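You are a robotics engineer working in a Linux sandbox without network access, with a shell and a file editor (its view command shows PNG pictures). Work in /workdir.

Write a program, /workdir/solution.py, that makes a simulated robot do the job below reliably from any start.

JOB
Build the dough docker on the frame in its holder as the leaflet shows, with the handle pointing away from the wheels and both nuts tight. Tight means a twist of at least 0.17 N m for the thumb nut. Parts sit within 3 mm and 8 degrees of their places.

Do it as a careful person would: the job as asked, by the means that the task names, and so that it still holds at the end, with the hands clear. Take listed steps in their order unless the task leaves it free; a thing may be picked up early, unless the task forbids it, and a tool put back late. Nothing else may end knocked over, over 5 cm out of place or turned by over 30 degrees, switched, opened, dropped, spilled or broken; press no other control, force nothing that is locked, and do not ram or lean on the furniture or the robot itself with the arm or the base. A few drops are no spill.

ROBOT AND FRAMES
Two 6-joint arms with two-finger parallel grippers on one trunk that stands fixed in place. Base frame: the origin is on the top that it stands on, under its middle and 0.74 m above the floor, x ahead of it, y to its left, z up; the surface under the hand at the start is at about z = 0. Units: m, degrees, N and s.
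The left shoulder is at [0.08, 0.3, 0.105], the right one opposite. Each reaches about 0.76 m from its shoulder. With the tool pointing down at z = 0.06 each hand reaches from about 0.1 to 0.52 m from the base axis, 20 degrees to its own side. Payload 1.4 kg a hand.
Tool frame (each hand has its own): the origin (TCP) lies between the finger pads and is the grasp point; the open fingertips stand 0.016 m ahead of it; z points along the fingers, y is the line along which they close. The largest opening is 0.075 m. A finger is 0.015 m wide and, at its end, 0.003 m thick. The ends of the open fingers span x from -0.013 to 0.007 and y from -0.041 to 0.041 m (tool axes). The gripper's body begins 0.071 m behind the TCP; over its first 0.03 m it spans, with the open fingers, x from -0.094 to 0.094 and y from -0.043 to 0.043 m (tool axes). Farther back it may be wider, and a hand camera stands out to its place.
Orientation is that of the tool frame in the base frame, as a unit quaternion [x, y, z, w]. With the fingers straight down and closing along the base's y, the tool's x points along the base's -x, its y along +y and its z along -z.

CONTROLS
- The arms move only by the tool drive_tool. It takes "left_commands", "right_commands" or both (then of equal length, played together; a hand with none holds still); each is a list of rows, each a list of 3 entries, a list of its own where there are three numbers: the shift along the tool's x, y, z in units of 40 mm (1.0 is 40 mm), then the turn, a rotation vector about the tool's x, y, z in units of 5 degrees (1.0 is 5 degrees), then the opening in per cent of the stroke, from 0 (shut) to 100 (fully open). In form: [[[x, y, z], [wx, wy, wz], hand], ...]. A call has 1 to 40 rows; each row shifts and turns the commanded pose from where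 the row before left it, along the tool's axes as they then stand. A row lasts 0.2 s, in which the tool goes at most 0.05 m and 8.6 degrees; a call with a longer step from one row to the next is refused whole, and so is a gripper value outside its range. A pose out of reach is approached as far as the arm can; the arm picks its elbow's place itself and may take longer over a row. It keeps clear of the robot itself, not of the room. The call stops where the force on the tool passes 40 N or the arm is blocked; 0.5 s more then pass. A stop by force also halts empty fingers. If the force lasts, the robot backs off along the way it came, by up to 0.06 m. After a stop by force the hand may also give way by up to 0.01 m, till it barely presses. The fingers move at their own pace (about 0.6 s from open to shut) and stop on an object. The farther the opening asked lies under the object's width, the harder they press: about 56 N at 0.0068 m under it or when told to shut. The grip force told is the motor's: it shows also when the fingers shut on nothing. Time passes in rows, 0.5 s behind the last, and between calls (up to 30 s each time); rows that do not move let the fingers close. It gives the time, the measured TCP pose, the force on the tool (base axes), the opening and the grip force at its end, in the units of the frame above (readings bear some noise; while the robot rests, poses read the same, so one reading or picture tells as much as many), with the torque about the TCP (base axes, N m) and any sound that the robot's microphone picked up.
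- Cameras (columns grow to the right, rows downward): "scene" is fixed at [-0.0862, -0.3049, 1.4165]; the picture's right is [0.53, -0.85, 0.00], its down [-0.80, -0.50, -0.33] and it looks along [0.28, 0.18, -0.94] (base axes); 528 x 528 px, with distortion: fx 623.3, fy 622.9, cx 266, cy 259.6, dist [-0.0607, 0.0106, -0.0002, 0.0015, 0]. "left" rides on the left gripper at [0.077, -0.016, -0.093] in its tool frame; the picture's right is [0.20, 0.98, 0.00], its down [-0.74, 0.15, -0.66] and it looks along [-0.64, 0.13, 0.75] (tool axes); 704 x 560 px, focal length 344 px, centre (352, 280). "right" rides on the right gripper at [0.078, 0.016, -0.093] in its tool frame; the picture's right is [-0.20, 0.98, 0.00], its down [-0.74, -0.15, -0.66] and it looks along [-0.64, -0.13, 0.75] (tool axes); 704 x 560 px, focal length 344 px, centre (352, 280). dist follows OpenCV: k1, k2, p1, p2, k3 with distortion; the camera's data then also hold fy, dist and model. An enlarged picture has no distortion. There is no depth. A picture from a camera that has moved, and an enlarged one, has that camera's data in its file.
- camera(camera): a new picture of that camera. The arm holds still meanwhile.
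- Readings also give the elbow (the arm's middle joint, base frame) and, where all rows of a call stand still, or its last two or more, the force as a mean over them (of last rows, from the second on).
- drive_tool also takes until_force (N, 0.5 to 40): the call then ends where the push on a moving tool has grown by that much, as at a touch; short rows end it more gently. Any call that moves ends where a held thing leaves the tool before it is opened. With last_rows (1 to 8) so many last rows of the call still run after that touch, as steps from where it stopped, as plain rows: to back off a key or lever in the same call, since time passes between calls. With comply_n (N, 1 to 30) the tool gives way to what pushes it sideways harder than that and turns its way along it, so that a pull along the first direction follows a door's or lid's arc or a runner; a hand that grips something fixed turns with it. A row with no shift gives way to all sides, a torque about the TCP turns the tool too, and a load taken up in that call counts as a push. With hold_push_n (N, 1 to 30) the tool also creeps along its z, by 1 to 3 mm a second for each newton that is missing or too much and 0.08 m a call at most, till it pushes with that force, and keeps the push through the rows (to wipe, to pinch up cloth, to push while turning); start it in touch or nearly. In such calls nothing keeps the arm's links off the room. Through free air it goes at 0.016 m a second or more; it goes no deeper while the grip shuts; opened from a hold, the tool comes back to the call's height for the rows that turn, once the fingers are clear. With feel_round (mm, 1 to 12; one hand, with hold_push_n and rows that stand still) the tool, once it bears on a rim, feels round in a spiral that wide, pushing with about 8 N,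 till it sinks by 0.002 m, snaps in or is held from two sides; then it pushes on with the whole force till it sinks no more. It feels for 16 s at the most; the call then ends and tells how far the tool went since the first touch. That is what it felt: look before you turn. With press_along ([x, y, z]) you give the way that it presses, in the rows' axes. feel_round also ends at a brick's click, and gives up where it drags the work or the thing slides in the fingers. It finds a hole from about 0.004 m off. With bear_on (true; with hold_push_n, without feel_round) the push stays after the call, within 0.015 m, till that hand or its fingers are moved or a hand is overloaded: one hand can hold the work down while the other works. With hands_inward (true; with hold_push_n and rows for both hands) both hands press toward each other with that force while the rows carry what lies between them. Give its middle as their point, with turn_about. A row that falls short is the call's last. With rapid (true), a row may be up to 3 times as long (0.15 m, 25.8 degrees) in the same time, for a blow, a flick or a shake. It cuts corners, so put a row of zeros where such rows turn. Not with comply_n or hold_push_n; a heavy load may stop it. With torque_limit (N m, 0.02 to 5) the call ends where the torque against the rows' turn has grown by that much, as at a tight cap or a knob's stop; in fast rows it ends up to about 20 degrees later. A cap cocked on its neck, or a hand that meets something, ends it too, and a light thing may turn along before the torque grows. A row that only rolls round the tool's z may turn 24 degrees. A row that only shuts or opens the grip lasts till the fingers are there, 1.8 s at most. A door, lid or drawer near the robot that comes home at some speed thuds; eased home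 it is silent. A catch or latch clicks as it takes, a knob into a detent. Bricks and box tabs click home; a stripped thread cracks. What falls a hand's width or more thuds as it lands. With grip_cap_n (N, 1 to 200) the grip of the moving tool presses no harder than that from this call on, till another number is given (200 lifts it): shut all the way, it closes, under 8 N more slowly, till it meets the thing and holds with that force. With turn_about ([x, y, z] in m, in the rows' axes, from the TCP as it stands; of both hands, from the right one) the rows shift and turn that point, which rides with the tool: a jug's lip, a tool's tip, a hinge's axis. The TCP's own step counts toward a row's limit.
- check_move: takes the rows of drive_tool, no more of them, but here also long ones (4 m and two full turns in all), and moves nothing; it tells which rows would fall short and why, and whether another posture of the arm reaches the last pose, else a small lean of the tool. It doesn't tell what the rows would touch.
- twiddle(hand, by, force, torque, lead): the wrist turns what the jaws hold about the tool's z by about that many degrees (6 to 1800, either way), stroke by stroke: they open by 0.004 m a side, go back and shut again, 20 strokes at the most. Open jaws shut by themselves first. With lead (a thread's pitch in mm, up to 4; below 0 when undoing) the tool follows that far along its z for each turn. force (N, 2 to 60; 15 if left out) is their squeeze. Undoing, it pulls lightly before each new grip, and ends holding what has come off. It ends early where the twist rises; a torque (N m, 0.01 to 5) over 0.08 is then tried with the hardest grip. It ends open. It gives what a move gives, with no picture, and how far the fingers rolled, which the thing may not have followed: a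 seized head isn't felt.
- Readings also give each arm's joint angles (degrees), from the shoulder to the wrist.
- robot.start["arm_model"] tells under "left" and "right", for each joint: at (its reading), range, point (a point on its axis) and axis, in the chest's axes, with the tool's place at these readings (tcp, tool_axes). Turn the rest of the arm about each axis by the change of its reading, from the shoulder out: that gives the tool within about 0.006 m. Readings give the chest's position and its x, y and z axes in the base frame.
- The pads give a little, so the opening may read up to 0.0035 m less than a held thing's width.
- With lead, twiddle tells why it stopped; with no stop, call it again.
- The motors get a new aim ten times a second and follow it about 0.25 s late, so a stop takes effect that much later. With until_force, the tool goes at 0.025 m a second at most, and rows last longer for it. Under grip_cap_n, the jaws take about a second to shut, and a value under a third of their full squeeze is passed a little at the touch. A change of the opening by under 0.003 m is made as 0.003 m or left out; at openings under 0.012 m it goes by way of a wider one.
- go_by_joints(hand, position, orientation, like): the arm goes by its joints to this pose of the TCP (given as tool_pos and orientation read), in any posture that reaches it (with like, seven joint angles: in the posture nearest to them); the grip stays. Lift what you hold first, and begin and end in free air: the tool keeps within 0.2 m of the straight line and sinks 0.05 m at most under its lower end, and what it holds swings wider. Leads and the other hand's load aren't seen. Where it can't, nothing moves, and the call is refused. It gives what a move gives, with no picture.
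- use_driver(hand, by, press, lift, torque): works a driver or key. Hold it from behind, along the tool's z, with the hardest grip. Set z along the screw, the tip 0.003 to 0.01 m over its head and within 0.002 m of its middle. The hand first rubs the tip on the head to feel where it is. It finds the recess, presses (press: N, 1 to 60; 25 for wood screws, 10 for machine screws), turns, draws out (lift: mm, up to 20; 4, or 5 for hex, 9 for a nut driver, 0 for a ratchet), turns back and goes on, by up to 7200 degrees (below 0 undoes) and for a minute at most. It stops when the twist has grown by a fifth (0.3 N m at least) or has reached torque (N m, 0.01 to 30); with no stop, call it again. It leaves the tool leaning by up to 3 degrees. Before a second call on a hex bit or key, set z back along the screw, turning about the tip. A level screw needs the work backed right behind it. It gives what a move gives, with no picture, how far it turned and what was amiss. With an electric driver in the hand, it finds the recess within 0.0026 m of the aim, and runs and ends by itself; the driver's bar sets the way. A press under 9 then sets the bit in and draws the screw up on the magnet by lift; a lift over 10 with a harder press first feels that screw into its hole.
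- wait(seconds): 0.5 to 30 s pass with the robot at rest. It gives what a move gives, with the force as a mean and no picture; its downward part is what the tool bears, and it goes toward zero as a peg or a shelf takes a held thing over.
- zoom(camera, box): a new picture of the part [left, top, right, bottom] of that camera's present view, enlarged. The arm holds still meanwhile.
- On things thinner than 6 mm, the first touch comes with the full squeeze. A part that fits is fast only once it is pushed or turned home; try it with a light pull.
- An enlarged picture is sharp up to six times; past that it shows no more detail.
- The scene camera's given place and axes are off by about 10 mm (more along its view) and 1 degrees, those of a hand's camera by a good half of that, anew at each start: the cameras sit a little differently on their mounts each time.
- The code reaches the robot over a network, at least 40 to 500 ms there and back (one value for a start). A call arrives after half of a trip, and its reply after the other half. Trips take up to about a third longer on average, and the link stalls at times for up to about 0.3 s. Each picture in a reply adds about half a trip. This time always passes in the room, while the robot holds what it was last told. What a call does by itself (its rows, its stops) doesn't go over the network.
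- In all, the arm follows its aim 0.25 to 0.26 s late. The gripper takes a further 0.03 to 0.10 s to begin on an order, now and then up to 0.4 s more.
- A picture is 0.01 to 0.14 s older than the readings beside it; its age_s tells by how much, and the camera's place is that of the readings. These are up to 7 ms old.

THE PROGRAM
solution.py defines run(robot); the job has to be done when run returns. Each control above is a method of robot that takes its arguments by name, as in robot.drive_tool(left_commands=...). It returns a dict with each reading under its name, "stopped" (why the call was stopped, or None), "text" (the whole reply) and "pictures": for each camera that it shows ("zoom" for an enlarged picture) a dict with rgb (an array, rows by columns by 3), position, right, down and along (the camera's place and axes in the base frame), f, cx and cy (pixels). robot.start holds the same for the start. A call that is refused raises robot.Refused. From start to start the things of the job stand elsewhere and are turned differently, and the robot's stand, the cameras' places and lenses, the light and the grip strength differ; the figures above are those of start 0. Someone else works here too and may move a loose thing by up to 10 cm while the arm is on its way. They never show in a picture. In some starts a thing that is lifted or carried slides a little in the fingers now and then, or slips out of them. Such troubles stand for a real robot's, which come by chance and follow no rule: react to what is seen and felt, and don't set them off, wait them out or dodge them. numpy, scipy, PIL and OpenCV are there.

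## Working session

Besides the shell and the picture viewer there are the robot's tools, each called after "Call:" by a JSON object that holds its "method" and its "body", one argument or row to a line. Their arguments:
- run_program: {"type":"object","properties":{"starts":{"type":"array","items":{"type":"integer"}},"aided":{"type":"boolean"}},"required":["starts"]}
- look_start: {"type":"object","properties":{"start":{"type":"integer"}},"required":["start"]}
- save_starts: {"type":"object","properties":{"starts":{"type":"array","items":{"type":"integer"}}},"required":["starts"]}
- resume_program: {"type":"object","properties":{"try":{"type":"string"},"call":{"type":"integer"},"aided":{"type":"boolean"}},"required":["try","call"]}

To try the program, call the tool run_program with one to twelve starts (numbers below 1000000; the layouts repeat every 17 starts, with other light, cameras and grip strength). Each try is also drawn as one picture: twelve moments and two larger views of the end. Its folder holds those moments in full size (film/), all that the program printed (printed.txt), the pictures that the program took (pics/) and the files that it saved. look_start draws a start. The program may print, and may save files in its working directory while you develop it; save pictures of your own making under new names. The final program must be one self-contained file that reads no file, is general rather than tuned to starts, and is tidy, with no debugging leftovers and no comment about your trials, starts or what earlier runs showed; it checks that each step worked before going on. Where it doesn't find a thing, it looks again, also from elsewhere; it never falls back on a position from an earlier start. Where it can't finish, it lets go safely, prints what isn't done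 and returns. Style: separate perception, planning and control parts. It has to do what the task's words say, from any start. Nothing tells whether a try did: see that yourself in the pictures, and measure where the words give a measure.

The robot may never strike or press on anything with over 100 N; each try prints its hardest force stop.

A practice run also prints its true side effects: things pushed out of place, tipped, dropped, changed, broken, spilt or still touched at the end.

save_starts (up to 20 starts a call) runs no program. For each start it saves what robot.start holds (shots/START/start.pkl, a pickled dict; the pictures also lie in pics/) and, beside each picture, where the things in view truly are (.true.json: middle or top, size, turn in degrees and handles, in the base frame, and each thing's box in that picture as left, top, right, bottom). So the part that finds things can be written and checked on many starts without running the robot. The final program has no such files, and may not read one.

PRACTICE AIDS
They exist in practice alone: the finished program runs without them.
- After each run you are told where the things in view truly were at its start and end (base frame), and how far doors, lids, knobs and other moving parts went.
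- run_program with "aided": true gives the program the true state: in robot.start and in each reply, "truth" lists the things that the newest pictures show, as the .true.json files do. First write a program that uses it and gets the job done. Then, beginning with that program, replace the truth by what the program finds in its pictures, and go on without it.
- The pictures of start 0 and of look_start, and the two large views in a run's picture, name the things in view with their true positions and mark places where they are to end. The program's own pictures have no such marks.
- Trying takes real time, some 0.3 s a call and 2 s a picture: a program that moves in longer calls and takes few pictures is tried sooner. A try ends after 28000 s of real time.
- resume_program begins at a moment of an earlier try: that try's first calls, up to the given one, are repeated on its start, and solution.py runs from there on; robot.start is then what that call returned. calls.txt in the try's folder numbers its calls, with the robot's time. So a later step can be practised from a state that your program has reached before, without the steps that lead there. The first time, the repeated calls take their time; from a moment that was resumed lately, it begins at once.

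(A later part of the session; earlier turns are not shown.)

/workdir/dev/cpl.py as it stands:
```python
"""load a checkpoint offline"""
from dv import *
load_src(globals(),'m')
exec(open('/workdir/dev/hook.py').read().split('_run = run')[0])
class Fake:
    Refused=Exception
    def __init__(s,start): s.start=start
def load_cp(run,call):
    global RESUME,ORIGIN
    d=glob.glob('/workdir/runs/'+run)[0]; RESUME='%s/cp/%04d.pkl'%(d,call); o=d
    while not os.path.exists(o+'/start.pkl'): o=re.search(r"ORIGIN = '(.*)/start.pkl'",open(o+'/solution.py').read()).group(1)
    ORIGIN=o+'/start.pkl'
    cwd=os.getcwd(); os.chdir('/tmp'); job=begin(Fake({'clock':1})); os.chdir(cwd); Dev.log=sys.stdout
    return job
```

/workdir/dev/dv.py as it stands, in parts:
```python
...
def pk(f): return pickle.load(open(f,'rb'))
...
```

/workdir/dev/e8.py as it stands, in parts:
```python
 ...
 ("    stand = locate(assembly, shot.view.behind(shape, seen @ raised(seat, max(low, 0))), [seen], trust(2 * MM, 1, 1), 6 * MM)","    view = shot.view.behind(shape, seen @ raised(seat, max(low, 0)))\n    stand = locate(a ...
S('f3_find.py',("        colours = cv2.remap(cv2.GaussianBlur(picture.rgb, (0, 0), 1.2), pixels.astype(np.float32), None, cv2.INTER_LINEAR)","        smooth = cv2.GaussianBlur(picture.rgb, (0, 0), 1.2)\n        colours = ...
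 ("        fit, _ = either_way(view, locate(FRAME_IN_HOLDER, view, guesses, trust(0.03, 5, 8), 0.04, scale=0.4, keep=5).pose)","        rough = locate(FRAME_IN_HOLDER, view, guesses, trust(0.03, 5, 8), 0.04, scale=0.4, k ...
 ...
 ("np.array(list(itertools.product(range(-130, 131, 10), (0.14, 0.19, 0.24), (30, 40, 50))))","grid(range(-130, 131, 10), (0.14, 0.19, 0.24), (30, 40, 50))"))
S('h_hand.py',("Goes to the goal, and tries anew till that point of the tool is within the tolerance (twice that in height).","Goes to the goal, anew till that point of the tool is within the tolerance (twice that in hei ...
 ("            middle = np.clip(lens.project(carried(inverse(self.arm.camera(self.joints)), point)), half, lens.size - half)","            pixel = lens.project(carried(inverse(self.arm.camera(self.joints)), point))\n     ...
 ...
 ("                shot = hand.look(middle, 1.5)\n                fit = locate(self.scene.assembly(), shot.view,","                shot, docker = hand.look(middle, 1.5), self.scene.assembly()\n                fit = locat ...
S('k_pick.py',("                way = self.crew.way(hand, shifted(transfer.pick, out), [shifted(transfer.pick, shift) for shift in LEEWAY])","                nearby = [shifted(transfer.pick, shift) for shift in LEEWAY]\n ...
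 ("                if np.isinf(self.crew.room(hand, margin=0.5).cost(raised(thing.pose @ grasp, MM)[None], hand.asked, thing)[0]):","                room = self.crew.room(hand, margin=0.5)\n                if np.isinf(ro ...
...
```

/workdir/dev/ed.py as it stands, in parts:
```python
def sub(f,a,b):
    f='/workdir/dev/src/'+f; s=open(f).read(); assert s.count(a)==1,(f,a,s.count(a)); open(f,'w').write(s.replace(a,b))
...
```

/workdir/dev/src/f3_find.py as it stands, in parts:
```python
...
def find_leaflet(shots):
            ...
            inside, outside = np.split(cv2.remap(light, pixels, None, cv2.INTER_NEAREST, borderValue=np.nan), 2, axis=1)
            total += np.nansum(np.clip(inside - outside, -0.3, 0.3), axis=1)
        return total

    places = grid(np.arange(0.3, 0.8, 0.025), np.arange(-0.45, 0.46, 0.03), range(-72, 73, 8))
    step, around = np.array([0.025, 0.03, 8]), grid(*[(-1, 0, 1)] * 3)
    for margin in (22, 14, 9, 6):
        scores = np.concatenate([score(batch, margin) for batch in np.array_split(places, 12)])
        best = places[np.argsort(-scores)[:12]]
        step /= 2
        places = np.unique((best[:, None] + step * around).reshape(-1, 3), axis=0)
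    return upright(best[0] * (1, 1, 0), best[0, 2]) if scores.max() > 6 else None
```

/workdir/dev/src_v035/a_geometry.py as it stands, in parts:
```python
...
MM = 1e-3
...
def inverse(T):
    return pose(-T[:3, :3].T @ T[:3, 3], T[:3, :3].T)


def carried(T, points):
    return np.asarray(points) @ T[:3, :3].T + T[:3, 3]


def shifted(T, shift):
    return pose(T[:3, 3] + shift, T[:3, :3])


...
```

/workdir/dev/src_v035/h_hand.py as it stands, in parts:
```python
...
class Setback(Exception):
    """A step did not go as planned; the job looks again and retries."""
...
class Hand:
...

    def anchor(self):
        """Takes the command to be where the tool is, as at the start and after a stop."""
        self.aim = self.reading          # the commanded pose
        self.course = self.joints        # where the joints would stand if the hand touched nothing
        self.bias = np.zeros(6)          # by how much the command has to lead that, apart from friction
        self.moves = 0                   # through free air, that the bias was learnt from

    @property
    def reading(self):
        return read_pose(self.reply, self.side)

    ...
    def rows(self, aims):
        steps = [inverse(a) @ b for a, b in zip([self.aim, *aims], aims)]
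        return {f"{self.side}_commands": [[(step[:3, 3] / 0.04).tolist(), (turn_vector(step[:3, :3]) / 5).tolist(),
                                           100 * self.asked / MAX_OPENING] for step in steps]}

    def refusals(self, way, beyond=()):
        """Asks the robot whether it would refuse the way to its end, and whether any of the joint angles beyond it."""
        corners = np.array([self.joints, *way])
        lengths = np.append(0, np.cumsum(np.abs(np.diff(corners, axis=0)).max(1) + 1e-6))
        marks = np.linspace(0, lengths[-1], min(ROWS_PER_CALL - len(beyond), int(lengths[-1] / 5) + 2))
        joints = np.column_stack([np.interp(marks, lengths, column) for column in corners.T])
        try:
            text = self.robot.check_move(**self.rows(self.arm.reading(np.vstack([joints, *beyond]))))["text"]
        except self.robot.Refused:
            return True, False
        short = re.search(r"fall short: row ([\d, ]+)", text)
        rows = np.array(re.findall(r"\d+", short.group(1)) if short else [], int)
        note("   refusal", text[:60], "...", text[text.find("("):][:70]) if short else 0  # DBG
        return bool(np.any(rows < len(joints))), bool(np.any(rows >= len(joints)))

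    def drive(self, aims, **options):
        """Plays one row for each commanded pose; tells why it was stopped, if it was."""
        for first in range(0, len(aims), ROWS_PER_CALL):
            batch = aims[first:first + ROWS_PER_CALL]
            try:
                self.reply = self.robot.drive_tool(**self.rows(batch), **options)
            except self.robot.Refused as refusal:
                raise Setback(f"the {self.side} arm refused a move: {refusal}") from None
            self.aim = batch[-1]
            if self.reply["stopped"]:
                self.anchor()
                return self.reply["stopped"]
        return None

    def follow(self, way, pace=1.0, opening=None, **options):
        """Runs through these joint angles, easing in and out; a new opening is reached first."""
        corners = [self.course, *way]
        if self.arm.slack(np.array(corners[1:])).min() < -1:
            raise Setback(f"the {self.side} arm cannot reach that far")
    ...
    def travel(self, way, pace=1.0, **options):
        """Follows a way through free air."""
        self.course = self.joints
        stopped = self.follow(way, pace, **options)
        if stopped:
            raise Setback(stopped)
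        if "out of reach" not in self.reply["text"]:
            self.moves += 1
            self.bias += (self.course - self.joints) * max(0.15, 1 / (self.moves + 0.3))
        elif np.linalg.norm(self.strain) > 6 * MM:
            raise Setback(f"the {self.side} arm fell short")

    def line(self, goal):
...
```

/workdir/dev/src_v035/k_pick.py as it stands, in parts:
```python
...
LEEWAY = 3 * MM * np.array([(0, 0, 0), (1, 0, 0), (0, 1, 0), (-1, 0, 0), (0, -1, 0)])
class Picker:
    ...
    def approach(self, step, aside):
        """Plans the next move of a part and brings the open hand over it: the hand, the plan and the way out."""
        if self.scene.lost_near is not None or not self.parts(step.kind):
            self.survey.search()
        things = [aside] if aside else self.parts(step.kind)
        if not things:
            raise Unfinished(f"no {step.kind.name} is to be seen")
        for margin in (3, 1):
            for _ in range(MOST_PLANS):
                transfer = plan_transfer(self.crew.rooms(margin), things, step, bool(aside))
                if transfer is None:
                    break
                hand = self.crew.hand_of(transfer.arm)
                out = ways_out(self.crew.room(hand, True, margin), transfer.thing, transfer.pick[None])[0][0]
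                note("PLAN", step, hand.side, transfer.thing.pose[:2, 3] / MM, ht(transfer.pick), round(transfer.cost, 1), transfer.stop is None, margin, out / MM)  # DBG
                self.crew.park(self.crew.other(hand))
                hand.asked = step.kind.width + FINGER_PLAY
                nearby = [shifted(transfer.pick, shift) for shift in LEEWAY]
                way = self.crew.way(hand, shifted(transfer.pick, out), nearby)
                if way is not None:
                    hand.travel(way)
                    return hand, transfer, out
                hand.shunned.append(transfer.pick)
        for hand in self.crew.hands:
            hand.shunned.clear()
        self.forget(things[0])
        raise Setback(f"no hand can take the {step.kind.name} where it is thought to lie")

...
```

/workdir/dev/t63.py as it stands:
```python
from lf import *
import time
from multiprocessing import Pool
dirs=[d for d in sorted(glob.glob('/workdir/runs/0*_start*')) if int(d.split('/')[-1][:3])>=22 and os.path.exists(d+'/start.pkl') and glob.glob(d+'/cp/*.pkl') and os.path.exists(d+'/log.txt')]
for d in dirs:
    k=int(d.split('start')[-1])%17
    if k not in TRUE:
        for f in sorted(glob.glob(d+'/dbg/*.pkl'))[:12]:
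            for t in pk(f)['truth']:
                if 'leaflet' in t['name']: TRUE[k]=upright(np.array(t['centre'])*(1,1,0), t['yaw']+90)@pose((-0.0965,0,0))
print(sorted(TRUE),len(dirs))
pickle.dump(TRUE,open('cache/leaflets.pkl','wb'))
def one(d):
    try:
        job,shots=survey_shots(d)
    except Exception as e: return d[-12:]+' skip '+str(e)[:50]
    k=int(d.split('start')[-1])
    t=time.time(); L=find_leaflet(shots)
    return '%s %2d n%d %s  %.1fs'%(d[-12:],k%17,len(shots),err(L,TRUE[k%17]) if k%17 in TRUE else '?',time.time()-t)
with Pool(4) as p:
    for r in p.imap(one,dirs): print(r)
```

```bash
cd /workdir/dev; cat src/l_mount.py
```

```text
# =============================================================================
# Control: putting a part on the frame; heights are of its underside, in mm over the frame's foot
# =============================================================================
SEAT_TOLERANCE = 2.0
MOST_ASTRAY = 14 * MM     # by how much a sighting of the studs may differ from the survey
NUT_SINKS = 3.0           # a nut slides that far onto its stud before the thread takes
NUT_PITCH = 1.0
NUT_CLEAR = 50.0          # the opening while the hand goes back
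SNUG_TORQUE = 0.25        # N m; it ends the long strokes
TIGHT_TWIST = 0.32        # N m beyond the arm's friction; well over the twist asked for
LEAST_TWIST = 0.22        # that will do where the pads slip under more
SHORT_STROKE = 35.0       # degrees, once the nut is snug
SMALL_STEP = 5.0          # degrees between readings of the twist
MOST_TURNS = 11
ATTEMPTS = 6


class Mounting:
    """Lines the held part up with its post, slides it down, lets it go and checks that it sits."""

    def __init__(self, crew, hand, step, goal):
        self.crew, self.scene, self.hand, self.step, self.kind = crew, crew.scene, hand, step, step.kind
        self.assembly = self.scene.assembly()
        self.seat = inverse(self.scene.frame) @ goal
        self.frame = self.scene.frame        # as this hand finds it in its present posture
        self.watcher = None
        self.level = STUD_TOP                # of the part, as last known

    def tool_at(self, height, spin=0.0, frame=None):
        """The tool's pose with the part at that height, plumb over or under the middle of the stud."""
        middle = (SHOULDER + STUD_TOP) / 2
        part = (self.frame if frame is None else frame) @ raised(self.seat, (middle - self.step.z) * MM)
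        return spun_about_z(raised(part, (height - middle) * MM), spin) @ inverse(self.hand.hold)

    def height(self, frame=None):
        part = (self.hand.tool @ self.hand.hold)[:3, 3]
        return carried(inverse(self.frame if frame is None else frame), part)[2] / MM

    def run(self):
        self.arrive()
        try:
            self.put_on()
            self.hand.held = None
        except Setback:
            if self.hand.holding or not self.has_dropped_on():
                self.withdraw()
                raise
        self.finish()
        self.scene.mounted.append(Thing(self.kind, self.scene.frame @ self.seat))
        self.withdraw()

    def arrive(self, offset=0.0):
        """Brings the hand over the stud; the offset (mm) tells how much lower than the part's underside it may hang."""
        self.crew.park(self.crew.other(self.hand))
        self.watcher, self.frame = None, self.scene.frame
        poses = np.array([self.tool_at(STUD_TOP + height - offset) for height in APPROACH])
        handy = np.isfinite(self.crew.room(self.hand, margin=1).cost(poses, self.hand.asked))
        if not self.crew.go(self.hand, poses[handy]):
            self.hand.shunned.append(poses[0])
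            raise Setback("there is no way to the frame")

    def put_on(self):
        self.aim()
        if self.kind is LINK:
            self.pass_edge(STUD_TOP, 7)
        else:
            self.frame = self.pass_edge(STUD_TOP, STUD_TOP - SHOULDER - 5)
            self.pass_edge(SHOULDER, 7)
        self.slide_down(self.lowest())
        self.hand.open_to(self.kind.width + RELEASE_PLAY)
        self.level = self.height_on_post()

    def aim(self):
        if self.kind in (HANDLE, LINK, NUT):
            self.call_watcher()
        self.frame = self.sight_frame()
        self.hand.glide(self.tool_at(STUD_TOP + 5), 0.3)
        self.frame = self.sight_frame()

    def finish(self):
        """Fastens the part that is on its post; it cannot be fetched anew, so setbacks are dealt with here."""
        for attempt in range(ATTEMPTS):
            try:
                if self.fasten(afresh=attempt > 0):
                    return
            except Setback as setback:
                print(f"{self.step}: {setback}")
                note("SETBACK", setback)  # DBG
        raise Unfinished(f"the {self.kind.name} is on its post, but not home")

    def fasten(self, afresh):
        """Tells whether the part sits on its seat; from the second time on, it is first pushed down."""
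        if afresh:
            self.push()
        if afresh or self.level > self.step.z + SEAT_TOLERANCE:      # at the first look it may still have been sliding
            self.level = self.height_on_post()
        return self.level <= self.step.z + SEAT_TOLERANCE

    def push(self):
        """Pushes the part down with the fingertips of whichever hand has room for that."""
        self.withdraw()
        with self.scene.including(Thing(self.kind, self.scene.frame @ self.seat)):
            hand, grip, tips = self.free_hand(Step(TIPS, self.step.x, self.step.z + self.kind.height + 3))
        hand.hold = inverse(raised(tips @ grip, -3 * MM)) @ self.scene.frame @ self.seat
        hand.asked = TIPS.width + RELEASE_PLAY
        self.come_back(hand, (12, 4), offset=self.kind.height)
        self.slide_down(self.step.z - 4)
        hand.rise(6 * MM, 0.3)

    def free_hand(self, step):
        """The hand that has the most room for that step, its grip, and the pose of what it would seat."""
        plan = plan_touch(self.crew.rooms(), step) or plan_touch(self.crew.rooms(margin=1), step)
        if plan is None:
            raise Setback(f"no hand has room to get at the {self.kind.name}")
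        note("TOUCH", plan[0].side, ht(plan[2] @ plan[1]))  # DBG
        return self.crew.hand_of(plan[0]), *plan[1:]

    def come_back(self, hand, heights, offset=0.0):
        """Brings an empty hand to the part on its post; it looks before it goes to each of those heights over it."""
        self.hand, place = hand, raised(self.scene.frame @ self.seat, (self.level - self.step.z) * MM)
        with self.scene.including(Thing(self.kind, place)):
            self.arrive(offset)
        for above in heights:
            found = self.sight_on_post(hand, self.frame, self.step.z - 1, self.level + 4)
            if found:
                self.level, self.frame = found
            elif self.kind is NUT:
                raise Setback("the thumb nut is not seen on its stud")
            hand.glide(self.tool_at(self.level + above), 0.3)

    def withdraw(self):
        self.hand.rise((STUD_TOP + APPROACH[0] - self.height()) * MM, 0.3 if self.hand.holding else 0.7)
        self.dismiss_watcher()

    def dismiss_watcher(self):
        if self.watcher:
            self.crew.park(self.watcher)
            self.watcher = None

    def call_watcher(self):
        if not self.watcher:
            self.post_watcher(aside_of=self.hand)

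    def post_watcher(self, aside_of):
        """Brings the other hand's camera to where it sees the part from well aside of that hand's present view."""
        watcher, part = self.crew.other(self.hand), (self.hand.tool @ self.hand.hold)[:3, 3]
        watcher.asked = MAX_OPENING
        across = heading_of(part - aside_of.arm.camera(aside_of.joints)[:3, 3])
        if self.crew.go(watcher, lookouts(self.crew.room(watcher), part - 0.02 * UP, across)[:6]):
            self.watcher = watcher

    def sight_frame(self):
        """Where the frame stands for the hand, from how the cameras see the held part stand to it."""
        hand, kind = self.hand, self.kind
        if not hand.holding:
            raise Setback(f"the {kind.name} is no longer in the fingers")
        shot = hand.look((hand.tool @ hand.hold)[:3, 3] - 0.01 * UP, 2)
        held = see_held(hand, shot)
        stand = locate(self.assembly, shot.view.behind(kind.shape.swollen(1.5), held.pose), [shot.seen(self.frame)],
                       trust(2 * MM, 0.7, 0.7), 6 * MM)
        note("frame", round(stand.support, 2), stand.count, rel(held, stand), versus(None, shot.camera @ stand.pose))  # DBG
        draw(shot, [(kind.shape, held.pose), (self.assembly, stand.pose)], "aim")  # DBG
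        if min(held.support, stand.support) > 0.25 and stand.count > 120:
            frame = shot.camera @ stand.pose
            sightings = [(held, stand), *self.watch(frame)]
        else:
            frame, sightings = self.frame, []
            self.call_watcher()
            for aside_of in (self.crew.other(hand), hand):      # two views make up for the hand's own
                self.post_watcher(aside_of)
                sightings += self.watch(frame)
        if not sightings:
            raise Setback(f"the frame is not seen under the {kind.name}")
        part, seen = hand.tool @ hand.hold, frame @ relative_pose(sightings)
        note("fused", rel(relative_pose(sightings)), true_place(kind))  # DBG
        hand.hold = inverse(hand.tool) @ pose(part[:3, 3], seen[:3, :3])
        frame = shifted(frame, part[:3, 3] - seen[:3, 3])
        note("astray", (carried(frame, STUD_TOP * MM * UP) - carried(self.scene.frame, STUD_TOP * MM * UP)) / MM)  # DBG
        if distance(*(T @ pose(STUD_TOP * MM * UP) for T in (frame, self.scene.frame))) > MOST_ASTRAY:
            raise Setback("the frame is not seen where it stands")
        return frame

    def watch(self, frame):
        """The watcher's sighting of the held part and the frame, in a list; it is empty if there is none."""
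        if not self.watcher:
            return []
        hand, part = self.hand, self.hand.tool @ self.hand.hold
        shot = self.watcher.look(part[:3, 3] - 0.01 * UP, 3.5)
        held, stand = watch_held(shot, self.assembly, self.scene.frame, self.kind, finger_shape(round(hand.opening)),
                                 inverse(frame) @ part, hand.hold)
        note("watch", round(stand.support, 2), round(held.support, 2), held.count, rel(held, stand), "from", round(heading_of(shot.camera[:3, 2]) - yaw_of(frame)))  # DBG
        draw(shot, [(self.kind.shape, held.pose), (self.assembly, stand.pose)], "watch")  # DBG
        return [(held, stand)] if min(held.support, stand.support) > 0.3 else []

    def pass_edge(self, edge, depth):
        """Slides the part that far (mm) past an edge of its post; where the frame is then seen to stand."""
        hand, passed = self.hand, edge - min(depth - 3.7, 3)
        for _ in range(4):
            hand.settle(self.tool_at(edge + 3), 1.0 * MM, hand.hold[:3, 3])
            stopped = hand.press(self.tool_at(edge - depth), 0.2)
            frame = self.sight_frame()
            note("EDGE", edge, stopped, self.height(frame), hand.strain / MM)  # DBG
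            if not stopped and passed < self.height(frame) < edge + 1.5:
                hand.stir(self.tool_at(edge - depth - 1), 1.5 * MM)
                frame = self.sight_frame()
                note("STIR", edge, self.height(frame), hand.strain / MM)  # DBG
            if self.height(frame) < passed:
                return frame
            hand.rise((edge + 6 - self.height(frame)) * MM, 0.2)
            self.call_watcher()
            self.frame = self.sight_frame()
            hand.glide(self.tool_at(edge + 5), 0.3)
            self.frame = self.sight_frame()
        raise Setback(f"the {self.kind.name} does not go onto its post")

    def lowest(self):
        """The height down to which the hand has room to carry the part."""
        left = free_descent(self.crew.room(self.hand, margin=1), self.step,
                            (self.scene.frame @ self.seat @ inverse(self.hand.hold))[None])[0][0]
        return min(self.step.z + left / MM - 2, SHOULDER if self.kind is LINK else SHOULDER - 7)

    def slide_down(self, bottom):
        top = self.height()
        for height in np.linspace(top, bottom, int(abs(top - bottom) / 28) + 2)[1:]:
            stopped = self.hand.press(self.tool_at(height))
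            note("down", round(height), self.hand.strain / MM, self.hand.reply[self.hand.side + "_wrist_force"], tru(self.kind.name.split()[-1], "frame")[-90:])  # DBG
            if stopped or self.hand.strain[2] < -7 * MM:
                break
        self.level = self.height()

    def sight_on_post(self, hand, frame, low, high):
        """The height of the part that is let go on its post, and where the frame stands; None if it is not seen."""
        low, high = (low - self.step.z) * MM, (high - self.step.z) * MM
        middle = carried(frame @ self.seat, UP * (low + high + self.kind.height * MM) / 2)
        shot = hand.look(middle, 2 if high - low < 0.03 else 1.3)
        part, stand = find_on_post(shot, self.assembly, frame, self.kind, self.seat, low, high)
        relative = inverse(stand.pose) @ part.pose
        note("POST", round(part.support, 2), part.count, round(stand.support, 2), rel(relative), "seat", self.step.z)  # DBG
        if min(part.support, stand.support) < 0.28 or part.count < 25:
            return None
        return relative[2, 3] / MM, shot.camera @ stand.pose

    def height_on_post(self):
        """How high the part is on its post; where this hand cannot tell, the other one looks."""
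        low, high = self.step.z - 1, self.level + 4
        found = self.sight_on_post(self.hand, self.frame, low, high)
        if found is None:
            self.call_watcher()
            found = self.watcher and self.sight_on_post(self.watcher, self.scene.frame, low, high)
        if found is None:
            raise Setback(f"the {self.kind.name} is not seen on its post")
        return found[0]

    def has_dropped_on(self):
        """Whether a part that has left the fingers is on its post all the same."""
        self.hand.open_to(self.kind.width + RELEASE_PLAY)
        self.withdraw()
        high = STUD_TOP - NUT_SINKS if self.kind is NUT else SHOULDER
        hand, frame = self.hand, self.scene.frame
        poses = lookouts(self.crew.room(hand), carried(frame @ self.seat, 0.04 * UP), yaw_of(frame))
        found = self.crew.go(hand, poses[:6]) and self.sight_on_post(hand, frame, self.step.z - 1, high + 1)
        if found:
            self.level, self.hand.held = found[0], None
        return bool(found)


class Screwing(Mounting):
    """Sets a nut on its stud, turns it down stroke by stroke, and tightens it while it measures the twist."""

    span = SHORT_STROKE      # of a long stroke
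    frames = ()              # the frame as found from both ends of that stroke

    def put_on(self):
        self.aim()
        self.pass_edge(STUD_TOP, NUT_SINKS + 2)
        self.level = STUD_TOP - NUT_SINKS

    def return_to_nut(self):
        """Gets round the nut anew, with the hand and the grip that have the most room to turn it."""
        self.hand.open_to(NUT_CLEAR)
        self.withdraw()
        hand, grip, seat = self.free_hand(self.step)
        self.seat, hand.hold, hand.asked = inverse(self.scene.frame) @ seat, inverse(grip), NUT_CLEAR
        self.come_back(hand, (6, 0))

    def stroke_span(self):
        """How far the hand has room to turn clockwise."""
        angles = np.arange(0, 200, 5)
        room = self.crew.room(self.hand, margin=2)
        poses = [[self.tool_at(height, -angle, self.scene.frame) for angle in angles]
                 for height in (self.step.z, STUD_TOP)]
        cost = room.cost(np.array(poses), NUT_CLEAR).max(0)
        easy = np.cumprod(np.isfinite(cost) & (cost <= max(8, cost[0] + 1))).sum()
        if not easy or angles[easy - 1] < SHORT_STROKE:
            raise Setback("the hand has no room to turn the nut")
        return angles[easy - 1]

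    def fasten(self, afresh):
        if afresh or distance(self.hand.tool, self.tool_at(self.level)) > 10 * MM:
            self.return_to_nut()
        self.dismiss_watcher()
        self.span, self.frames = self.stroke_span(), [self.frame, self.frame]
        total, wanted, snug = 0, TIGHT_TWIST, False
        for count in itertools.count():
            if snug:
                twist = self.tighten(wanted)
                if twist >= wanted:
                    return True
                snug = twist > SNUG_TORQUE / 2
                wanted = max(LEAST_TWIST, wanted - 0.04 * snug)
            else:
                snug = self.long_stroke()
            total += max(self.turned(), 30)
            if total > MOST_TURNS * 360:
                raise Unfinished("the thumb nut does not come tight")
            if self.turned() > self.span - 5 and count % 6 == 0:
                self.look_from(1)
            self.swing(self.turned(), 0)
            self.look_from(0)

    def swing(self, start, end, push=0.0, pace=1.0, opening=None, **options):
        """Turns the hand round the stud between those angles of the stroke, bearing down by the push (mm)."""
        poses = [self.tool_at(self.level - push, -angle, blend(*self.frames, angle / self.span))
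                 for angle in np.linspace(start, end, 25)]
        return self.hand.follow(self.hand.arm.joints_for(np.array(poses)), pace, opening, **options)

    def turned(self):
        """The hand's angle in the stroke."""
        angle = yaw_of(self.frame @ self.seat) - yaw_of(self.hand.tool @ self.hand.hold)
        return np.clip(wrap(angle - 90) + 90, 0, self.span)

    def twist(self):
        """The torque about the nut's axis against the hand's turn, with the arm's friction in it."""
        hand = self.hand
        lever = (hand.tool - hand.tool @ hand.hold)[:3, 3]
        return (hand.reply[f"{hand.side}_wrist_torque"] + np.cross(lever, hand.reply[f"{hand.side}_wrist_force"]))[2]

    def look_from(self, end):
        """Finds the nut's height and the frame anew, from the first (0) or the last (1) pose of the stroke."""
        found = self.sight_on_post(self.hand, self.frames[end], self.level - 2, self.level + 2)
        if found:
            self.level, self.frames[end] = found[0], blend(self.frames[end], found[1], 0.7)

    def long_stroke(self):
        """Turns the nut as far as the hand can, and lets go; tells whether it came snug on its seat."""
        push = 2.0 if self.level > STUD_TOP - NUT_SINKS - 0.6 else 0.3
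        pace, squeeze = (0.9, 6.5) if self.level > self.step.z + 0.9 else (0.5, 10)
        stopped = self.swing(0, self.span, push, pace, NUT.width - squeeze, grip_cap_n=200, torque_limit=SNUG_TORQUE)
        resists = "torque" in (stopped or "") or self.twist() > SNUG_TORQUE
        note("STROKE", round(self.turned()), "of", self.span, self.hand.opening, self.twist(), self.level, bool(stopped), tru("nut", "frame"))  # DBG
        self.level = max(self.step.z, self.level - NUT_PITCH * self.turned() / 360)
        self.hand.open_to(NUT_CLEAR)
        return resists and self.level < self.step.z + 1.5

    def twists(self):
        """Makes a short stroke in small steps, and reads the twist after each."""
        for angle in np.arange(0, SHORT_STROKE, SMALL_STEP):
            self.swing(angle, angle + SMALL_STEP, 0.3, 0.2)
            yield self.twist()

    def tighten(self, wanted):
        """Turns the nut on till two readings running show the wanted twist, and lets go; tells the twist reached."""
        friction = np.median(list(self.twists()))
        self.swing(SHORT_STROKE, 0, 0.3)
        self.hand.open_to(NUT.width - 10)
        readings = [0.0]
        for twist in self.twists():
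            readings.append(twist - friction)
            if min(readings[-2:]) >= wanted:
                break
        note("TIGHTEN", friction, [round(float(r), 2) for r in readings], self.hand.reply[self.hand.side + "_grip_force"], tru("nut", "frame"))  # DBG
        self.hand.open_to(NUT_CLEAR)
        return min(readings[-2:])
```

```bash
cd /workdir/runs; grep -n -B9 -A8 "out of reach" 037_start209/log.txt | cut -c1-230 | head -70; echo; grep -n -B6 -A6 "out of reach" 031_start158/log.txt 034_start169/log.txt | cut -c1-250; cat 038*/printed.txt | cut -c1-300
```

```text
186- 263   434 leaning sleeve 0.39 204 est-true [309.7 157.9 -31.2] yaw -0.0 true tilt 0 est 117.2
187- 266   441 glance right [ 0.3 -0.1  0.2] 110/15 1
188- 266   441 leaning sleeve 0.69 180 est-true [-4.6  3.2 -5. ] yaw 0.0 true tilt 180 est 0.0
189- 266   441 leaning sleeve 0.58 205 est-true [ -9.5   5.5 -15.7] yaw 0.0 true tilt 180 est 102.3
190- 266   441 leaning sleeve 0.5 280 est-true [ 81.5 105.2 -23.6] yaw 0.0 true tilt 0 est 0.0
191- 266   441 found sleeve 0.58 [ 37.5 -51. ] 0 est-true [2.5 0.  0.5] yaw 0.0 true tilt 180 est 0.0
192- 266   441 PLAN sleeve on the square post, 0 mm up right [ 112.3 -193.5] 140/30 9.3 True 3 [ 0.  0. 40.]
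193- 269   448 sight sleeve 0.84 [-0.3  4.1  1.7] est-true [2.  0.7 2.2] yaw 0.0 true tilt 0 est 0.0
194- 271   449 sight sleeve 0.86 [-0.2  0.9 -0. ] est-true [1.8 1.6 2.2] yaw 0.0 true tilt 0 est 0.0
195: 272   451   > right hand out of reach, approached as far as the arm can: row 3 (row 3: the arm would meet the robot's body; short by 0.012 m and 0.0 degrees)
196- 273   452 SETBACK the right arm fell short
197- 273   452 PLAN sleeve on the square post, 0 mm up right [ 111.8 -188.4] -10/30 8.2 True 3 [ 0.  0. 40.]
198- 274   452    refusal right hand would fall short: row 39 (row 39: the arm would m ... (row 39: the arm would meet the robot's body; short by 0.003 m and 0.0
199- 274   452 PLAN sleeve on the square post, 0 mm up right [ 111.8 -188.4] 30/30 8.3 True 3 [ 0.  0. 40.]
200- 277   461 sight sleeve 0.88 [-0.3 -0.   0.5] est-true [1.5 1.6 2.7] yaw 0.0 true tilt 0 est 0.0
201- 278   464    settle [-0.2 -0.8 24. ]
202- 279   466    settle [ 0.3 -1.3 21.1]
203- 280   466 sight sleeve 0.87 [-0.3  0.5 -0. ] est-true [1.3 2.1 2.6] yaw 0.0 true tilt 0 est 0.0
204: 281   468   > right hand out of reach, approached as far as the arm can: row 4 (row 4: the arm would meet the robot's body; short by 0.003 m and 0.0 degrees)
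205- 282   469 SETBACK the right arm fell short
206- 282   469 PLAN sleeve on the square post, 0 mm up right [ 111.3 -187.9] 0/30 8.4 True 3 [ 0.  0. 40.]
207- 285   472 sight sleeve 0.85 [-0.   1.   0.4] est-true [1.3 3.1 3. ] yaw 0.0 true tilt 0 est 0.0
208: 286   475   > right hand out of reach, approached as far as the arm can: row 6 (row 6: the arm would meet the robot's body; short by 0.005 m and 0.0 degrees)
209- 287   476 SETBACK the right arm fell short
210- 287   476 PLAN sleeve on the square post, 0 mm up right [ 111.3 -186.9] 130/30 8.0 True 3 [ 0.  0. 40.]
211- 290   483 sight sleeve 0.85 [ 1.3 -1.8 -0.6] est-true [2.6 1.4 2.4] yaw 0.0 true tilt 0 est 0.0
212: 291   486   > right hand out of reach, approached as far as the arm can: row 8 (row 8: the arm would meet the robot's body; short by 0.004 m and 0.0 degrees)
213- 292   487 SETBACK the right arm fell short
214- 292   487 PLAN sleeve on the square post, 0 mm up right [ 112.6 -188.6] 150/30 9.2 True 3 [ 0.  0. 40.]
215- 293   487    refusal right hand would fall short: row 3 (row 3: joint 4 at its en ... (row 3: joint 4 at its end (1 is at the shoulder); short by 0.003 m an
216- 294   487    refusal right hand would fall short: row 31, 32, 34 (row 31: joint 4 ... (row 31: joint 4 at its end (1 is at the shoulder); short by 0.008 m a
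217- 295   487    refusal right hand would fall short: row 31, 32, 33, 35 (row 31: joi ... (row 31: joint 4 at its end (1 is at the shoulder); short by 0.008 m a
218- 295   487 PLAN sleeve on the square post, 0 mm up right [ 112.6 -188.6] 10/30 10.1 True 3 [ 0.  0. 40.]
219- 298   496 sight sleeve 0.87 [-1.2  1.7  1.4] est-true [1.3 3.1 3.8] yaw 0.0 true tilt 0 est 0.0
220- 299   499    settle [ 0.8 -4.5 25.3]
221: 300   500   > right hand out of reach, approached as far as the arm can: row 4 (row 4: the arm would meet the robot's body; short by 0.004 m and 0.0 degrees)
222- 301   501 SETBACK the right arm fell short
223- 301   501 PLAN sleeve on the square post, 0 mm up right [ 111.3 -186.9] 120/30 8.7 True 3 [ 0.  0. 40.]
224- 304   507 sight sleeve 0.84 [ 1.1 -2.1 -1. ] est-true [2.5 1.  2.8] yaw 0.0 true tilt 0 est 0.0
225: 305   510   > right hand out of reach, approached as far as the arm can: row 7 (row 7: the arm would meet the robot's body; short by 0.005 m and 0.0 degrees)
226- 306   511 SETBACK the right arm fell short
227- 306   511 RESULT FAIL sleeve attempts [ 110 -190   21] y-117 t0 | [ 35 -51  21] y-52 t180
228- 306   511 checkpoint drill 306 real 700 cpu 95
229- 306   511 PLAN wheel on the round post, 0 mm up left [454.3 228. ] -7/40 1.2 True 3 [ 0.  0. 40.]
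230- 311   522 sight wheel 0.64 [ 2.  -4.6 -1.3] est-true [-0.8 -0.7 -1.3] yaw 0.4 true tilt 0 est 0.0
231- 313   523 sight wheel 0.6 [ 0.3 -0.2  0.2] est-true [-0.4 -0.8 -1.1] yaw 0.4 true tilt 0 est 0.0
232- 314   526    settle [ 0.  -0.1  0.8]
233- 315   526 sight wheel 0.69 [ 0.3  0.2 -0.5] est-true [-0.2 -0.6 -1.5] yaw 0.4 true tilt 0 est 0.0
--
241- 323   534    refusal right hand would fall short: row 1, 2 (row 1: joint 4 at its ... (row 1: joint 4 at its end (1 is at the shoulder); short by 0.012 m an
242- 324   534    refusal right hand would fall short: row 1 (row 1: joint 4 at its en ... (row 1: joint 4 at its end (1 is at the shoulder); short by 0.012 m an
243- 325   534    refusal right hand would fall short: row 1 (row 1: joint 4 at its en ... (row 1: joint 4 at its end (1 is at the shoulder); short by 0.012 m an
244- 326   534    refusal right hand would fall short: row 1 (row 1: joint 4 at its en ... (row 1: joint 4 at its end (1 is at the shoulder); short by 0.012 m an
245- 327   534    refusal right hand would fall short: row 1, 2, 3, 4, 5 (row 1: joint ... (row 1: joint 4 at its end (1 is at the shoulder); short by 0.012 m an
246- 328   534    refusal right hand would fall short: row 1, 2, 3, 4, 5, 6 (row 1: jo ... (row 1: joint 4 at its end (1 is at the shoulder); short by 0.012 m an
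247- 329   534    refusal right hand would fall short: row 1, 2, 3, 4, 5, 6, 7 (row 1: ... (row 1: joint 4 at its end (1 is at the shoulder); short by 0.012 m an
248- 330   534    refusal right hand would fall short: row 1, 5 (row 1: joint 4 at its ... (row 1: joint 4 at its end (1 is at the shoulder); short by 0.012 m an
249- 331   534    refusal right hand would fall short: row 1, 2, 3, 4, 5, 6 (row 1: jo ... (row 1: joint 4 at its end (1 is at the shoulder); short by 0.012 m an
250: 332   539   > right hand out of reach, approached as far as the arm can: row 3 (row 3: joint 4 at its end (1 is at the shoulder); short by 0.014 m and 0.0 degrees)
251- 332   539 SETBACK the right arm fell short
252- 332   539 PLAN wheel on the round post, 0 mm up left [637.5 367.7] 13/40 1.2 True 3 [ 0.  0. 40.]
253- 333   539    refusal right hand would fall short: row 1 (row 1: joint 4 at its en ... (row 1: joint 4 at its end (1 is at the shoulder); short by 0.039 m an
254- 334   539    refusal right hand would fall short: row 1 (row 1: joint 4 at its en ... (row 1: joint 4 at its end (1 is at the shoulder); short by 0.039 m an
255- 335   539    refusal right hand would fall short: row 1 (row 1: joint 4 at its en ... (row 1: joint 4 at its end (1 is at the shoulder); short by 0.039 m an
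256- 336   539    refusal right hand would fall short: row 1 (row 1: joint 4 at its en ... (row 1: joint 4 at its end (1 is at the shoulder); short by 0.039 m an
257- 337   539    refusal right hand would fall short: row 1 (row 1: joint 4 at its en ... (row 1: joint 4 at its end (1 is at the shoulder); short by 0.039 m an
258- 338   539    refusal right hand would fall short: row 1 (row 1: joint 4 at its en ... (row 1: joint 4 at its end (1 is at the shoulder); short by 0.039 m an

031_start158/log.txt-439- 419   513 down 60 [-1.4 -2.2 -5.2] [2.3, 1.7, 3.2] handle [451 -92  77] y-90 t0 | frame [450 -10  81] y-90 t0
031_start158/log.txt-440- 421   514 POST 0.62 263 0.53 [26.2  0.1 65.2] lean [2.1 1. ] seat 64.0
031_start158/log.txt-441- 422   516 checkpoint step 422 real 1135 cpu 77
031_start158/log.txt-442- 422   516 PLAN sleeve on the square post, 69 mm up right [ 112.6 -189.9] 140/30 7.9 True 3 [ 0.  0. 40.]
031_start158/log.txt-443- 425   522 sight sleeve 0.88 [-3.   3.3  2.9] est-true [-0.4  3.4  3.4] yaw -0.0 true tilt 0 est 0.0
031_start158/log.txt-444- 427   523 sight sleeve 0.88 [ 0.3  0.5 -0. ] est-true [-0.1  3.9  3.4] yaw -0.0 true tilt 0 est 0.0
031_start158/log.txt:445: 428   525   > right hand out of reach, approached as far as the arm can: row 4 (row 4: the arm would meet the robot's body; short by 0.006 m and 0.0 degrees)
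031_start158/log.txt-446- 430   527 SETBACK the right arm fell short
031_start158/log.txt-447- 430   527 PLAN sleeve on the square post, 69 mm up right [ 109.9 -186.1] 30/30 6.6 True 3 [ 0.  0. 40.]
031_start158/log.txt-448- 431   527    refusal right hand would fall short: row 37 (row 37: the arm would m ... (row 37: the arm would meet the robot's body; short by 0.004 m and 0.0
031_start158/log.txt-449- 431   527 PLAN sleeve on the square post, 69 mm up right [ 109.9 -186.1] 40/30 6.6 True 3 [ 0.  0. 40.]
031_start158/log.txt-450- 434   535 sight sleeve 0.9 [ 0.4 -3.9 -0.4] est-true [0.3 0.  2.9] yaw -0.0 true tilt 0 est 0.0
031_start158/log.txt-451- 435   538    settle [-1.9  5.   9.9]
--
034_start169/log.txt-692- 759  1178 STROKE 134 of 135 21.8 0.14 141.66 False nut [450 -36 149] y-56 t0 | nut [451  16 149] y-123 t0 | frame [450 -10  81] y-91 t0
034_start169/log.txt-693- 762  1184 POST 0.55 302 0.44 [ 26.3  -0.2 141.4] lean [ 0.7 -0.8] seat 141.0
034_start169/log.txt-694- 763  1194   > stopped in row 20 (right hand): the torque grew by the amount asked; the commanded pose is now the measured one
034_start169/log.txt-695- 763  1194 STROKE 62 of 135 21.9 0.05 141.36 True nut [449 -35 149] y-116 t0 | nut [449  17 149] y-123 t0 | frame [450  -9  82] y-91 t0
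034_start169/log.txt-696- 766  1198 POST 0.57 300 0.45 [ 26.1  -0.2 141.3] lean [ 0.7 -0.7] seat 141.0
034_start169/log.txt-697- 779  1219 TIGHTEN 0.06 [0.0, 0.21, 0.06, 0.42, 0.63] 51.6 nut [449 -36 149] y-118 t0 | nut [450  16 149] y-123 t0 | frame [450 -10  81] y-91 t0
034_start169/log.txt:698: 780  1220   > right hand out of reach, approached as far as the arm can: row 1 (row 1: the arm can't take that pose from this posture; short by 0.0 m and 3.0 degrees)
034_start169/log.txt-699- 786  1231 inspect 0.61 2533 0.93
034_start169/log.txt-700- 790  1236 END real 5252 cpu 159
[ 0.  -3.9 90.4 83.6 -0.   0. ]
free at start aim-reading [-2.4  0.4 -1. ] turn 0.2 [] t 1.7
free there aim-reading [1.8 0.  0.1] turn 0.5 [] t 4.0
free back aim-reading [-1.2  0.1 -0. ] turn 0.2 [] t 6.3
joint4 at start aim-reading [0.4 1.4 0. ] turn 0.3 [] t 7.6
joint4 there aim-reading [-36.3   1.    5.7] turn 8.4 ['right hand out of reach, approached as far as the arm can: row 6 (row 6: joint 4 at its end (1 is at the shoulder); short by 0.012 m and 3.0 degrees)'] t 9.6
joint4 back aim-reading [-31.1   0.   -4.9] turn 7.3 [] t 11.9
joint6 at start aim-reading [-34.    0.3  -9.5] turn 8.4 [] t 16.0
joint6 there aim-reading [-27.    0.9  -9.8] turn 12.5 [] t 18.5
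joint6 back aim-reading [-26.5   3.9  -7.6] turn 12.1 [] t 20.8
near aim-reading [-53.  41.  18.] turn 11.7 ["right hand out of reach, approached as far as the arm can: row 33 (row 33: the arm would meet the robot's body; short by 0.004 m and 3.0 degrees)"] t 28.2
body at start aim-reading [-51.5  41.8  18.6] turn 11.3 [] t 29.2
body there aim-reading [-102.3    8.3  -10.8] turn 11.3 ["right hand out of reach, approached as far as the arm can: row 1 (row 1: the arm would meet the robot's body; short by 0.008 m and 0.0 degrees)"] t 30.1
body back aim-reading [-97.3   8.4 -13.6] turn 11.5 [] t 32.5
```

```bash
cd /workdir/dev; cat ed.py; cat > /tmp/e1.py <<'EOF'
from ed import *
sub('h_hand.py','''    def anchor(self):
        """Takes the command to be where the tool is, as at the start and after a stop."""
        self.aim = self.reading          # the commanded pose
        self.course = self.joints        # where the joints would stand if the hand touched nothing
        self.bias = np.zeros(6)          # by how much the command has to lead that, apart from friction
        self.moves = 0                   # through free air, that the bias was learnt from
''','''    def anchor(self, bias=0.0):
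        """Takes the command to be where the tool is, or to lead it by that bias, as at the start and after a stop."""
        self.course = self.joints        # where the joints would stand if the hand touched nothing
        self.bias = np.zeros(6) + bias   # by how much the command has to lead that, apart from friction
        self.moves = 0                   # through free air, that the bias was learnt from
        self.aim = self.arm.reading(self.course + self.bias)     # the commanded pose
''')
sub('h_hand.py','''            text = self.robot.check_move(**self.rows(self.arm.reading(np.vstack([joints, *beyond]))))["text"]
''','''            aims = self.arm.reading(np.vstack([joints, *beyond]) + self.bias)
            text = self.robot.check_move(**self.rows(aims))["text"]
''')
sub('h_hand.py','''                return self.reply["stopped"]
        return None
''','''                return self.reply["stopped"]
            if "out of reach" in self.reply["text"]:      # the call has ended there, and the command stays short
                short = np.linalg.norm(self.strain)
                self.anchor(self.bias)
                return f"the {self.side} arm fell short" if short > 6 * MM else None
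        return None
''')
sub('h_hand.py','''        if "out of reach" not in self.reply["text"]:
            self.moves += 1
            self.bias += (self.course - self.joints) * max(0.15, 1 / (self.moves + 0.3))
        elif np.linalg.norm(self.strain) > 6 * MM:
            raise Setback(f"the {self.side} arm fell short")
''','''        if "out of reach" not in self.reply["text"]:
            self.moves += 1
            self.bias += (self.course - self.joints) * max(0.15, 1 / (self.moves + 0.3))
''')
sub('k_pick.py','''                nearby = [shifted(transfer.pick, shift) for shift in LEEWAY]
''','''                nearby = [shifted(transfer.pick, share * out + shift) for share in (0.6, 0.3, 0) for shift in LEEWAY]
''')
sub('f3_find.py','''        best = places[np.argsort(-scores)[:12]]
        step /= 2
        places = np.unique((best[:, None] + step * around).reshape(-1, 3), axis=0)
''','''        best = places[np.argsort(-scores)[:100]]
        step /= 2
        places = np.unique((best[:, None] + step * around).reshape(-1, 3).round(6), axis=0)
''')
EOF
PYTHONPATH=. python3 /tmp/e1.py; export OMP_NUM_THREADS=1; python3 t63.py | awk '{print}' | cut -c1-90 | grep " 3 n"; grep -n "strain" src/*.py | grep -v DBG
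```

```text
def sub(f,a,b):
    f='/workdir/dev/src/'+f; s=open(f).read(); assert s.count(a)==1,(f,a,s.count(a)); open(f,'w').write(s.replace(a,b))
def between(f,a,b,new):
    f='/workdir/dev/src/'+f; s=open(f).read(); i=s.index(a); j=s.index(b,i) if b else len(s); open(f,'w').write(s[:i]+new+s[j:])
026_start122  3 n24 off [ 4.6 -6.9] yaw -0.0 ends [4.6 4.6]  2.1s
031_start156  3 n26 off [ 4.6 -6.9] yaw -1.0 ends [8.3 1. ]  1.9s
037_start207  3 n24 off [ 4.6 -6.9] yaw -1.0 ends [8.3 1. ]  1.6s
src/h_hand.py:51:    def strain(self):
src/h_hand.py:93:                short = np.linalg.norm(self.strain)
src/l_mount.py:227:            if stopped or self.hand.strain[2] < -7 * MM:
```

```bash
cd /workdir/runs; grep -h "RESULT.*link" 03[4-7]*/log.txt | cut -c1-150; grep -l "RESULT FAIL top link" 03[4-7]*/log.txt; f=$(grep -l "RESULT FAIL top link" 037*/log.txt | head -1); grep -n -A22 "DROP top link" $f | cut -c1-200; cat /workdir/dev/x_drop.py
```

```text
 143   173 RESULT ok top link took 29
 158   191 RESULT ok top link took 17
 162   300 RESULT FAIL top link attempts [ 265 -267    6] y-91 t10
 120   124 RESULT ok top link took 21
 152   161 RESULT FAIL top link attempts [ 371 -119    7] y-92 t169
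 128   148 RESULT FAIL top link attempts [ 372 -207    7] y-93 t11
 137   200 RESULT FAIL top link attempts [ 379 -231    4] y-90 t180
 129   185 RESULT ok top link took 36
 153   228 RESULT ok top link took 39
 137   159 RESULT FAIL top link attempts [ 335 -251    6] y-65 t171
 138   230 RESULT FAIL top link no top link is to be seen [ 365 -278   10] y90 t29
 147   221 RESULT FAIL top link attempts [ 370 -201    7] y-89 t13
 131   196 RESULT ok top link took 46
 172   292 RESULT FAIL top link attempts [ 371 -192    7] y-95 t10
037_start201/log.txt
037_start202/log.txt
037_start203/log.txt
037_start204/log.txt
037_start206/log.txt
037_start207/log.txt
037_start208/log.txt
037_start209/log.txt
47: 106   153 DROP top link [ 286.7 -271.    56.6] frame [ 211.3 -113.6   56.6]
48- 106   153 checkpoint dropped 106 real 222 cpu 30
49- 109   156 glance right [ 0.2 -0.2  0.1] 20/0 1
50- 109   156 leaning top link 0.72 263 est-true [ 0.4 -1.2  1.8] yaw -0.7 true tilt 10 est 21.7
51- 109   156 leaning top link 0.66 200 est-true [ 0.2 -1.4  2.4] yaw 1.0 true tilt 10 est 22.5
52- 109   156 found top link 0.66 [ 264.4 -268.1] 22 est-true [-0.6 -1.1  3.8] yaw -0.7 true tilt 10 est 21.7
53- 109   156 SETBACK no hand can take the top link where it is thought to lie
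54- 112   162 glance right [ 0.2 -0.2  0.1] 20/0 1
55- 112   162 leaning top link 0.72 263 est-true [ 1.7 -1.5 -0.2] yaw 0.0 true tilt 10 est 20.8
56- 112   162 leaning top link 0.67 200 est-true [ 0.9 -1.4  1.3] yaw 0.6 true tilt 10 est 22.9
57- 115   168 glance right [ 0.2 -0.2  0.1] -50/0 1
58- 115   168 leaning top link 0.67 239 est-true [-1.  -2.5  6.5] yaw -3.3 true tilt 10 est 31.6
59- 115   168 leaning top link 0.73 245 est-true [ 0.7 -3.5 -0.1] yaw -1.6 true tilt 10 est 24.0
60- 115   168 leaning top link 0.5 145 est-true [123.6 154.7   7.5] yaw -87.2 true tilt 10 est 8.8
61- 115   168 found top link 0.7 [ 261.8 -266. ] 0 est-true [-3.2  1.  10. ] yaw -0.6 true tilt 10 est 0.0
62- 115   168 PLAN top link on both studs, 112 mm up left [ 261.8 -266. ] -92/45 4.2 True 3 [ 0.  0. 40.]
63- 120   182 sight top link 0.65 [ 1.5 -0.2 -8.3] est-true [-1.7  0.8  1.7] yaw -0.4 true tilt 10 est 0.0
64- 120   182 SETBACK no hand can take the top link where it is thought to lie
65- 125   197 glance right [ 0.2 -0.3  0.1] 70/0 1
66- 125   197 leaning top link 0.68 215 est-true [-2.  -4.8  7.1] yaw -0.6 true tilt 10 est 11.8
67- 125   197 leaning top link 0.72 273 est-true [-2.  -4.7  6.7] yaw -0.5 true tilt 10 est 9.8
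68- 125   197 leaning top link 0.53 207 est-true [442.4  38.4  13.5] yaw 18.3 true tilt 10 est 34.6
69- 125   197 found top link 0.7 [ 262.1 -273.1] 0 est-true [-2.9 -6.1 10. ] yaw -0.3 true tilt 10 est 0.0

def true_of(kind, near=None):
    c = [t for t in Dev.truth if NAMES.get(t['name'], 0) is kind]
    return ' | '.join('%s y%.0f t%s' % ((np.array(t['centre']) * 1e3).round().astype(int), t['yaw'], t.get('tilt')) for t in c if near is None or np.linalg.norm((np.array(t['centre']) - near)[:2]) < .1)
def drill(job):
    global MOST_GLANCES
    crew, picker, scene = job.crew, job.picker, job.crew.scene
    job.survey.look_round(); MOST_GLANCES = 9
    rng = np.random.default_rng(int(abs(scene.holder[0, 3]) * 1e7))
    first = {k: next(s for s in leaflet_steps() if s.kind is k) for k in STOCK}
    others = [HANDLE, WHEEL, RING, SLEEVE, NUT]; rng.shuffle(others)
    def fetch(step):
        for _ in range(ATTEMPTS):
            try: return picker.fetch(step)
            except Setback as s: note('SETBACK', s)
        raise Unfinished('attempts')
    for n, kind in enumerate([LINK, LINK] + others):
        if time.time() - Dev.t0 > LIMIT: break
        step = first[kind]; checkpoint(job, 'drill')
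        try:
            if n == 1 and scene.missing(LINK) == 0 and not picker.holder(): continue
            hand, goal = fetch(step)
            if kind is LINK:
                spot = scene.rest @ upright(np.append(rng.uniform(-1, 1, 2) * (16, 13), 12 + rng.uniform(14, 30)) * MM, rng.uniform(-15, 15))
                crew.go(hand, [T for T in (spun_about_z(spot, a) @ inverse(hand.hold) for a in (0, 180)) if np.isfinite(crew.room(hand).cost(T[None], 45)[0])])
                hand.open_to(kind.width + 10)
            else:
                way = crew.way(hand, raised(goal, (STUD_TOP + 18 - step.z) * MM) @ inverse(hand.hold))
                pts = np.vstack([np.linspace(a, b, 12) for a, b in zip([hand.joints, *way], way)])
                k = int(len(pts) * rng.uniform(.1, 1)); hand.travel(pts[1:k + 1]); hand.open_to(kind.width + 10)
            at = hand.tool[:3, 3]; note('DROP', kind.name, at / MM, 'frame', carried(inverse(scene.frame), at) / MM); t0 = Dev.clock
            checkpoint(job, 'dropped')
            fetch(step); note('RESULT ok', kind.name, 'took %.0f' % (Dev.clock - t0))
        except (Unfinished, Setback) as e:
            note('RESULT FAIL', kind.name, e, true_of(kind)); print('FAIL', kind.name, e)
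            scene.lost_near = None
            scene.loose += [Thing(kind, upright((1.5, 1.5, 0))) for _ in range(scene.missing(kind))]
    print('drill over')
LIMIT = 1500
Job.build = drill
```

```bash
cd /workdir/dev; export OMP_NUM_THREADS=1; cat > t65.py <<'EOF'
from cpl import *
ims=[]
for k in (201,202,203,204,206,207,208,209):
    d='/workdir/runs/037_start%d'%k
    log=open(d+'/log.txt').read().splitlines()
    end=next(int(l.split()[0]) for l in log if 'RESULT FAIL top link' in l)
    st=max(int(l.split()[0]) for l in log if 'DROP top link' in l and int(l.split()[0])<end)
    fs=[f for f in sorted(glob.glob(d+'/dbg/*.pkl')) if st<int(os.path.basename(f)[:4])<=end]
    got=[]
    for f in fs:
        x=pk(f); t=[t for t in x['truth'] if t['name']=='top link']
        if not t: continue
        rgb,focal,c=x['pics'][0]; im=cv2.imdecode(rgb,1)[:,:,::-1]
        P=carried(inverse(x['camera']),np.array(t[0]['centre'])); u=np.array(c)+focal*P[:2]/P[2]
        if not (60<u[0]<640 and 60<u[1]<500): continue
        r=int(focal*0.07/P[2]); got.append((focal/P[2],im,u,r))
    got.sort(key=lambda g:-g[0])
    for _,im,u,r in got[:1]+got[-1:]:
        im=cv2.copyMakeBorder(np.ascontiguousarray(im),400,400,400,400,0); u=(u+400).astype(int)
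        ims.append(cv2.resize(im[u[1]-r:u[1]+r,u[0]-r:u[0]+r],(380,380),interpolation=cv2.INTER_CUBIC))
while len(ims)%4: ims.append(ims[0]*0)
cv2.imwrite('/tmp/l.png',np.vstack([np.hstack(ims[i:i+4]) for i in range(0,len(ims),4)]))
x=pk(fs[0]); print([t for t in pk('/workdir/runs/037_start207/start.pkl')['truth'] if 'rest' in t['name'] or 'link' in t['name'] or 'holder' in t['name']])
EOF
python3 t65.py
```

```text
[{'name': 'top link', 'centre': [0.345, -0.27, 0.016], 'size': [0.08, 0.028, 0.008], 'yaw': -90.0, 'tilt': 0, 'foot_top_z': [0.012, 0.02]}]
```

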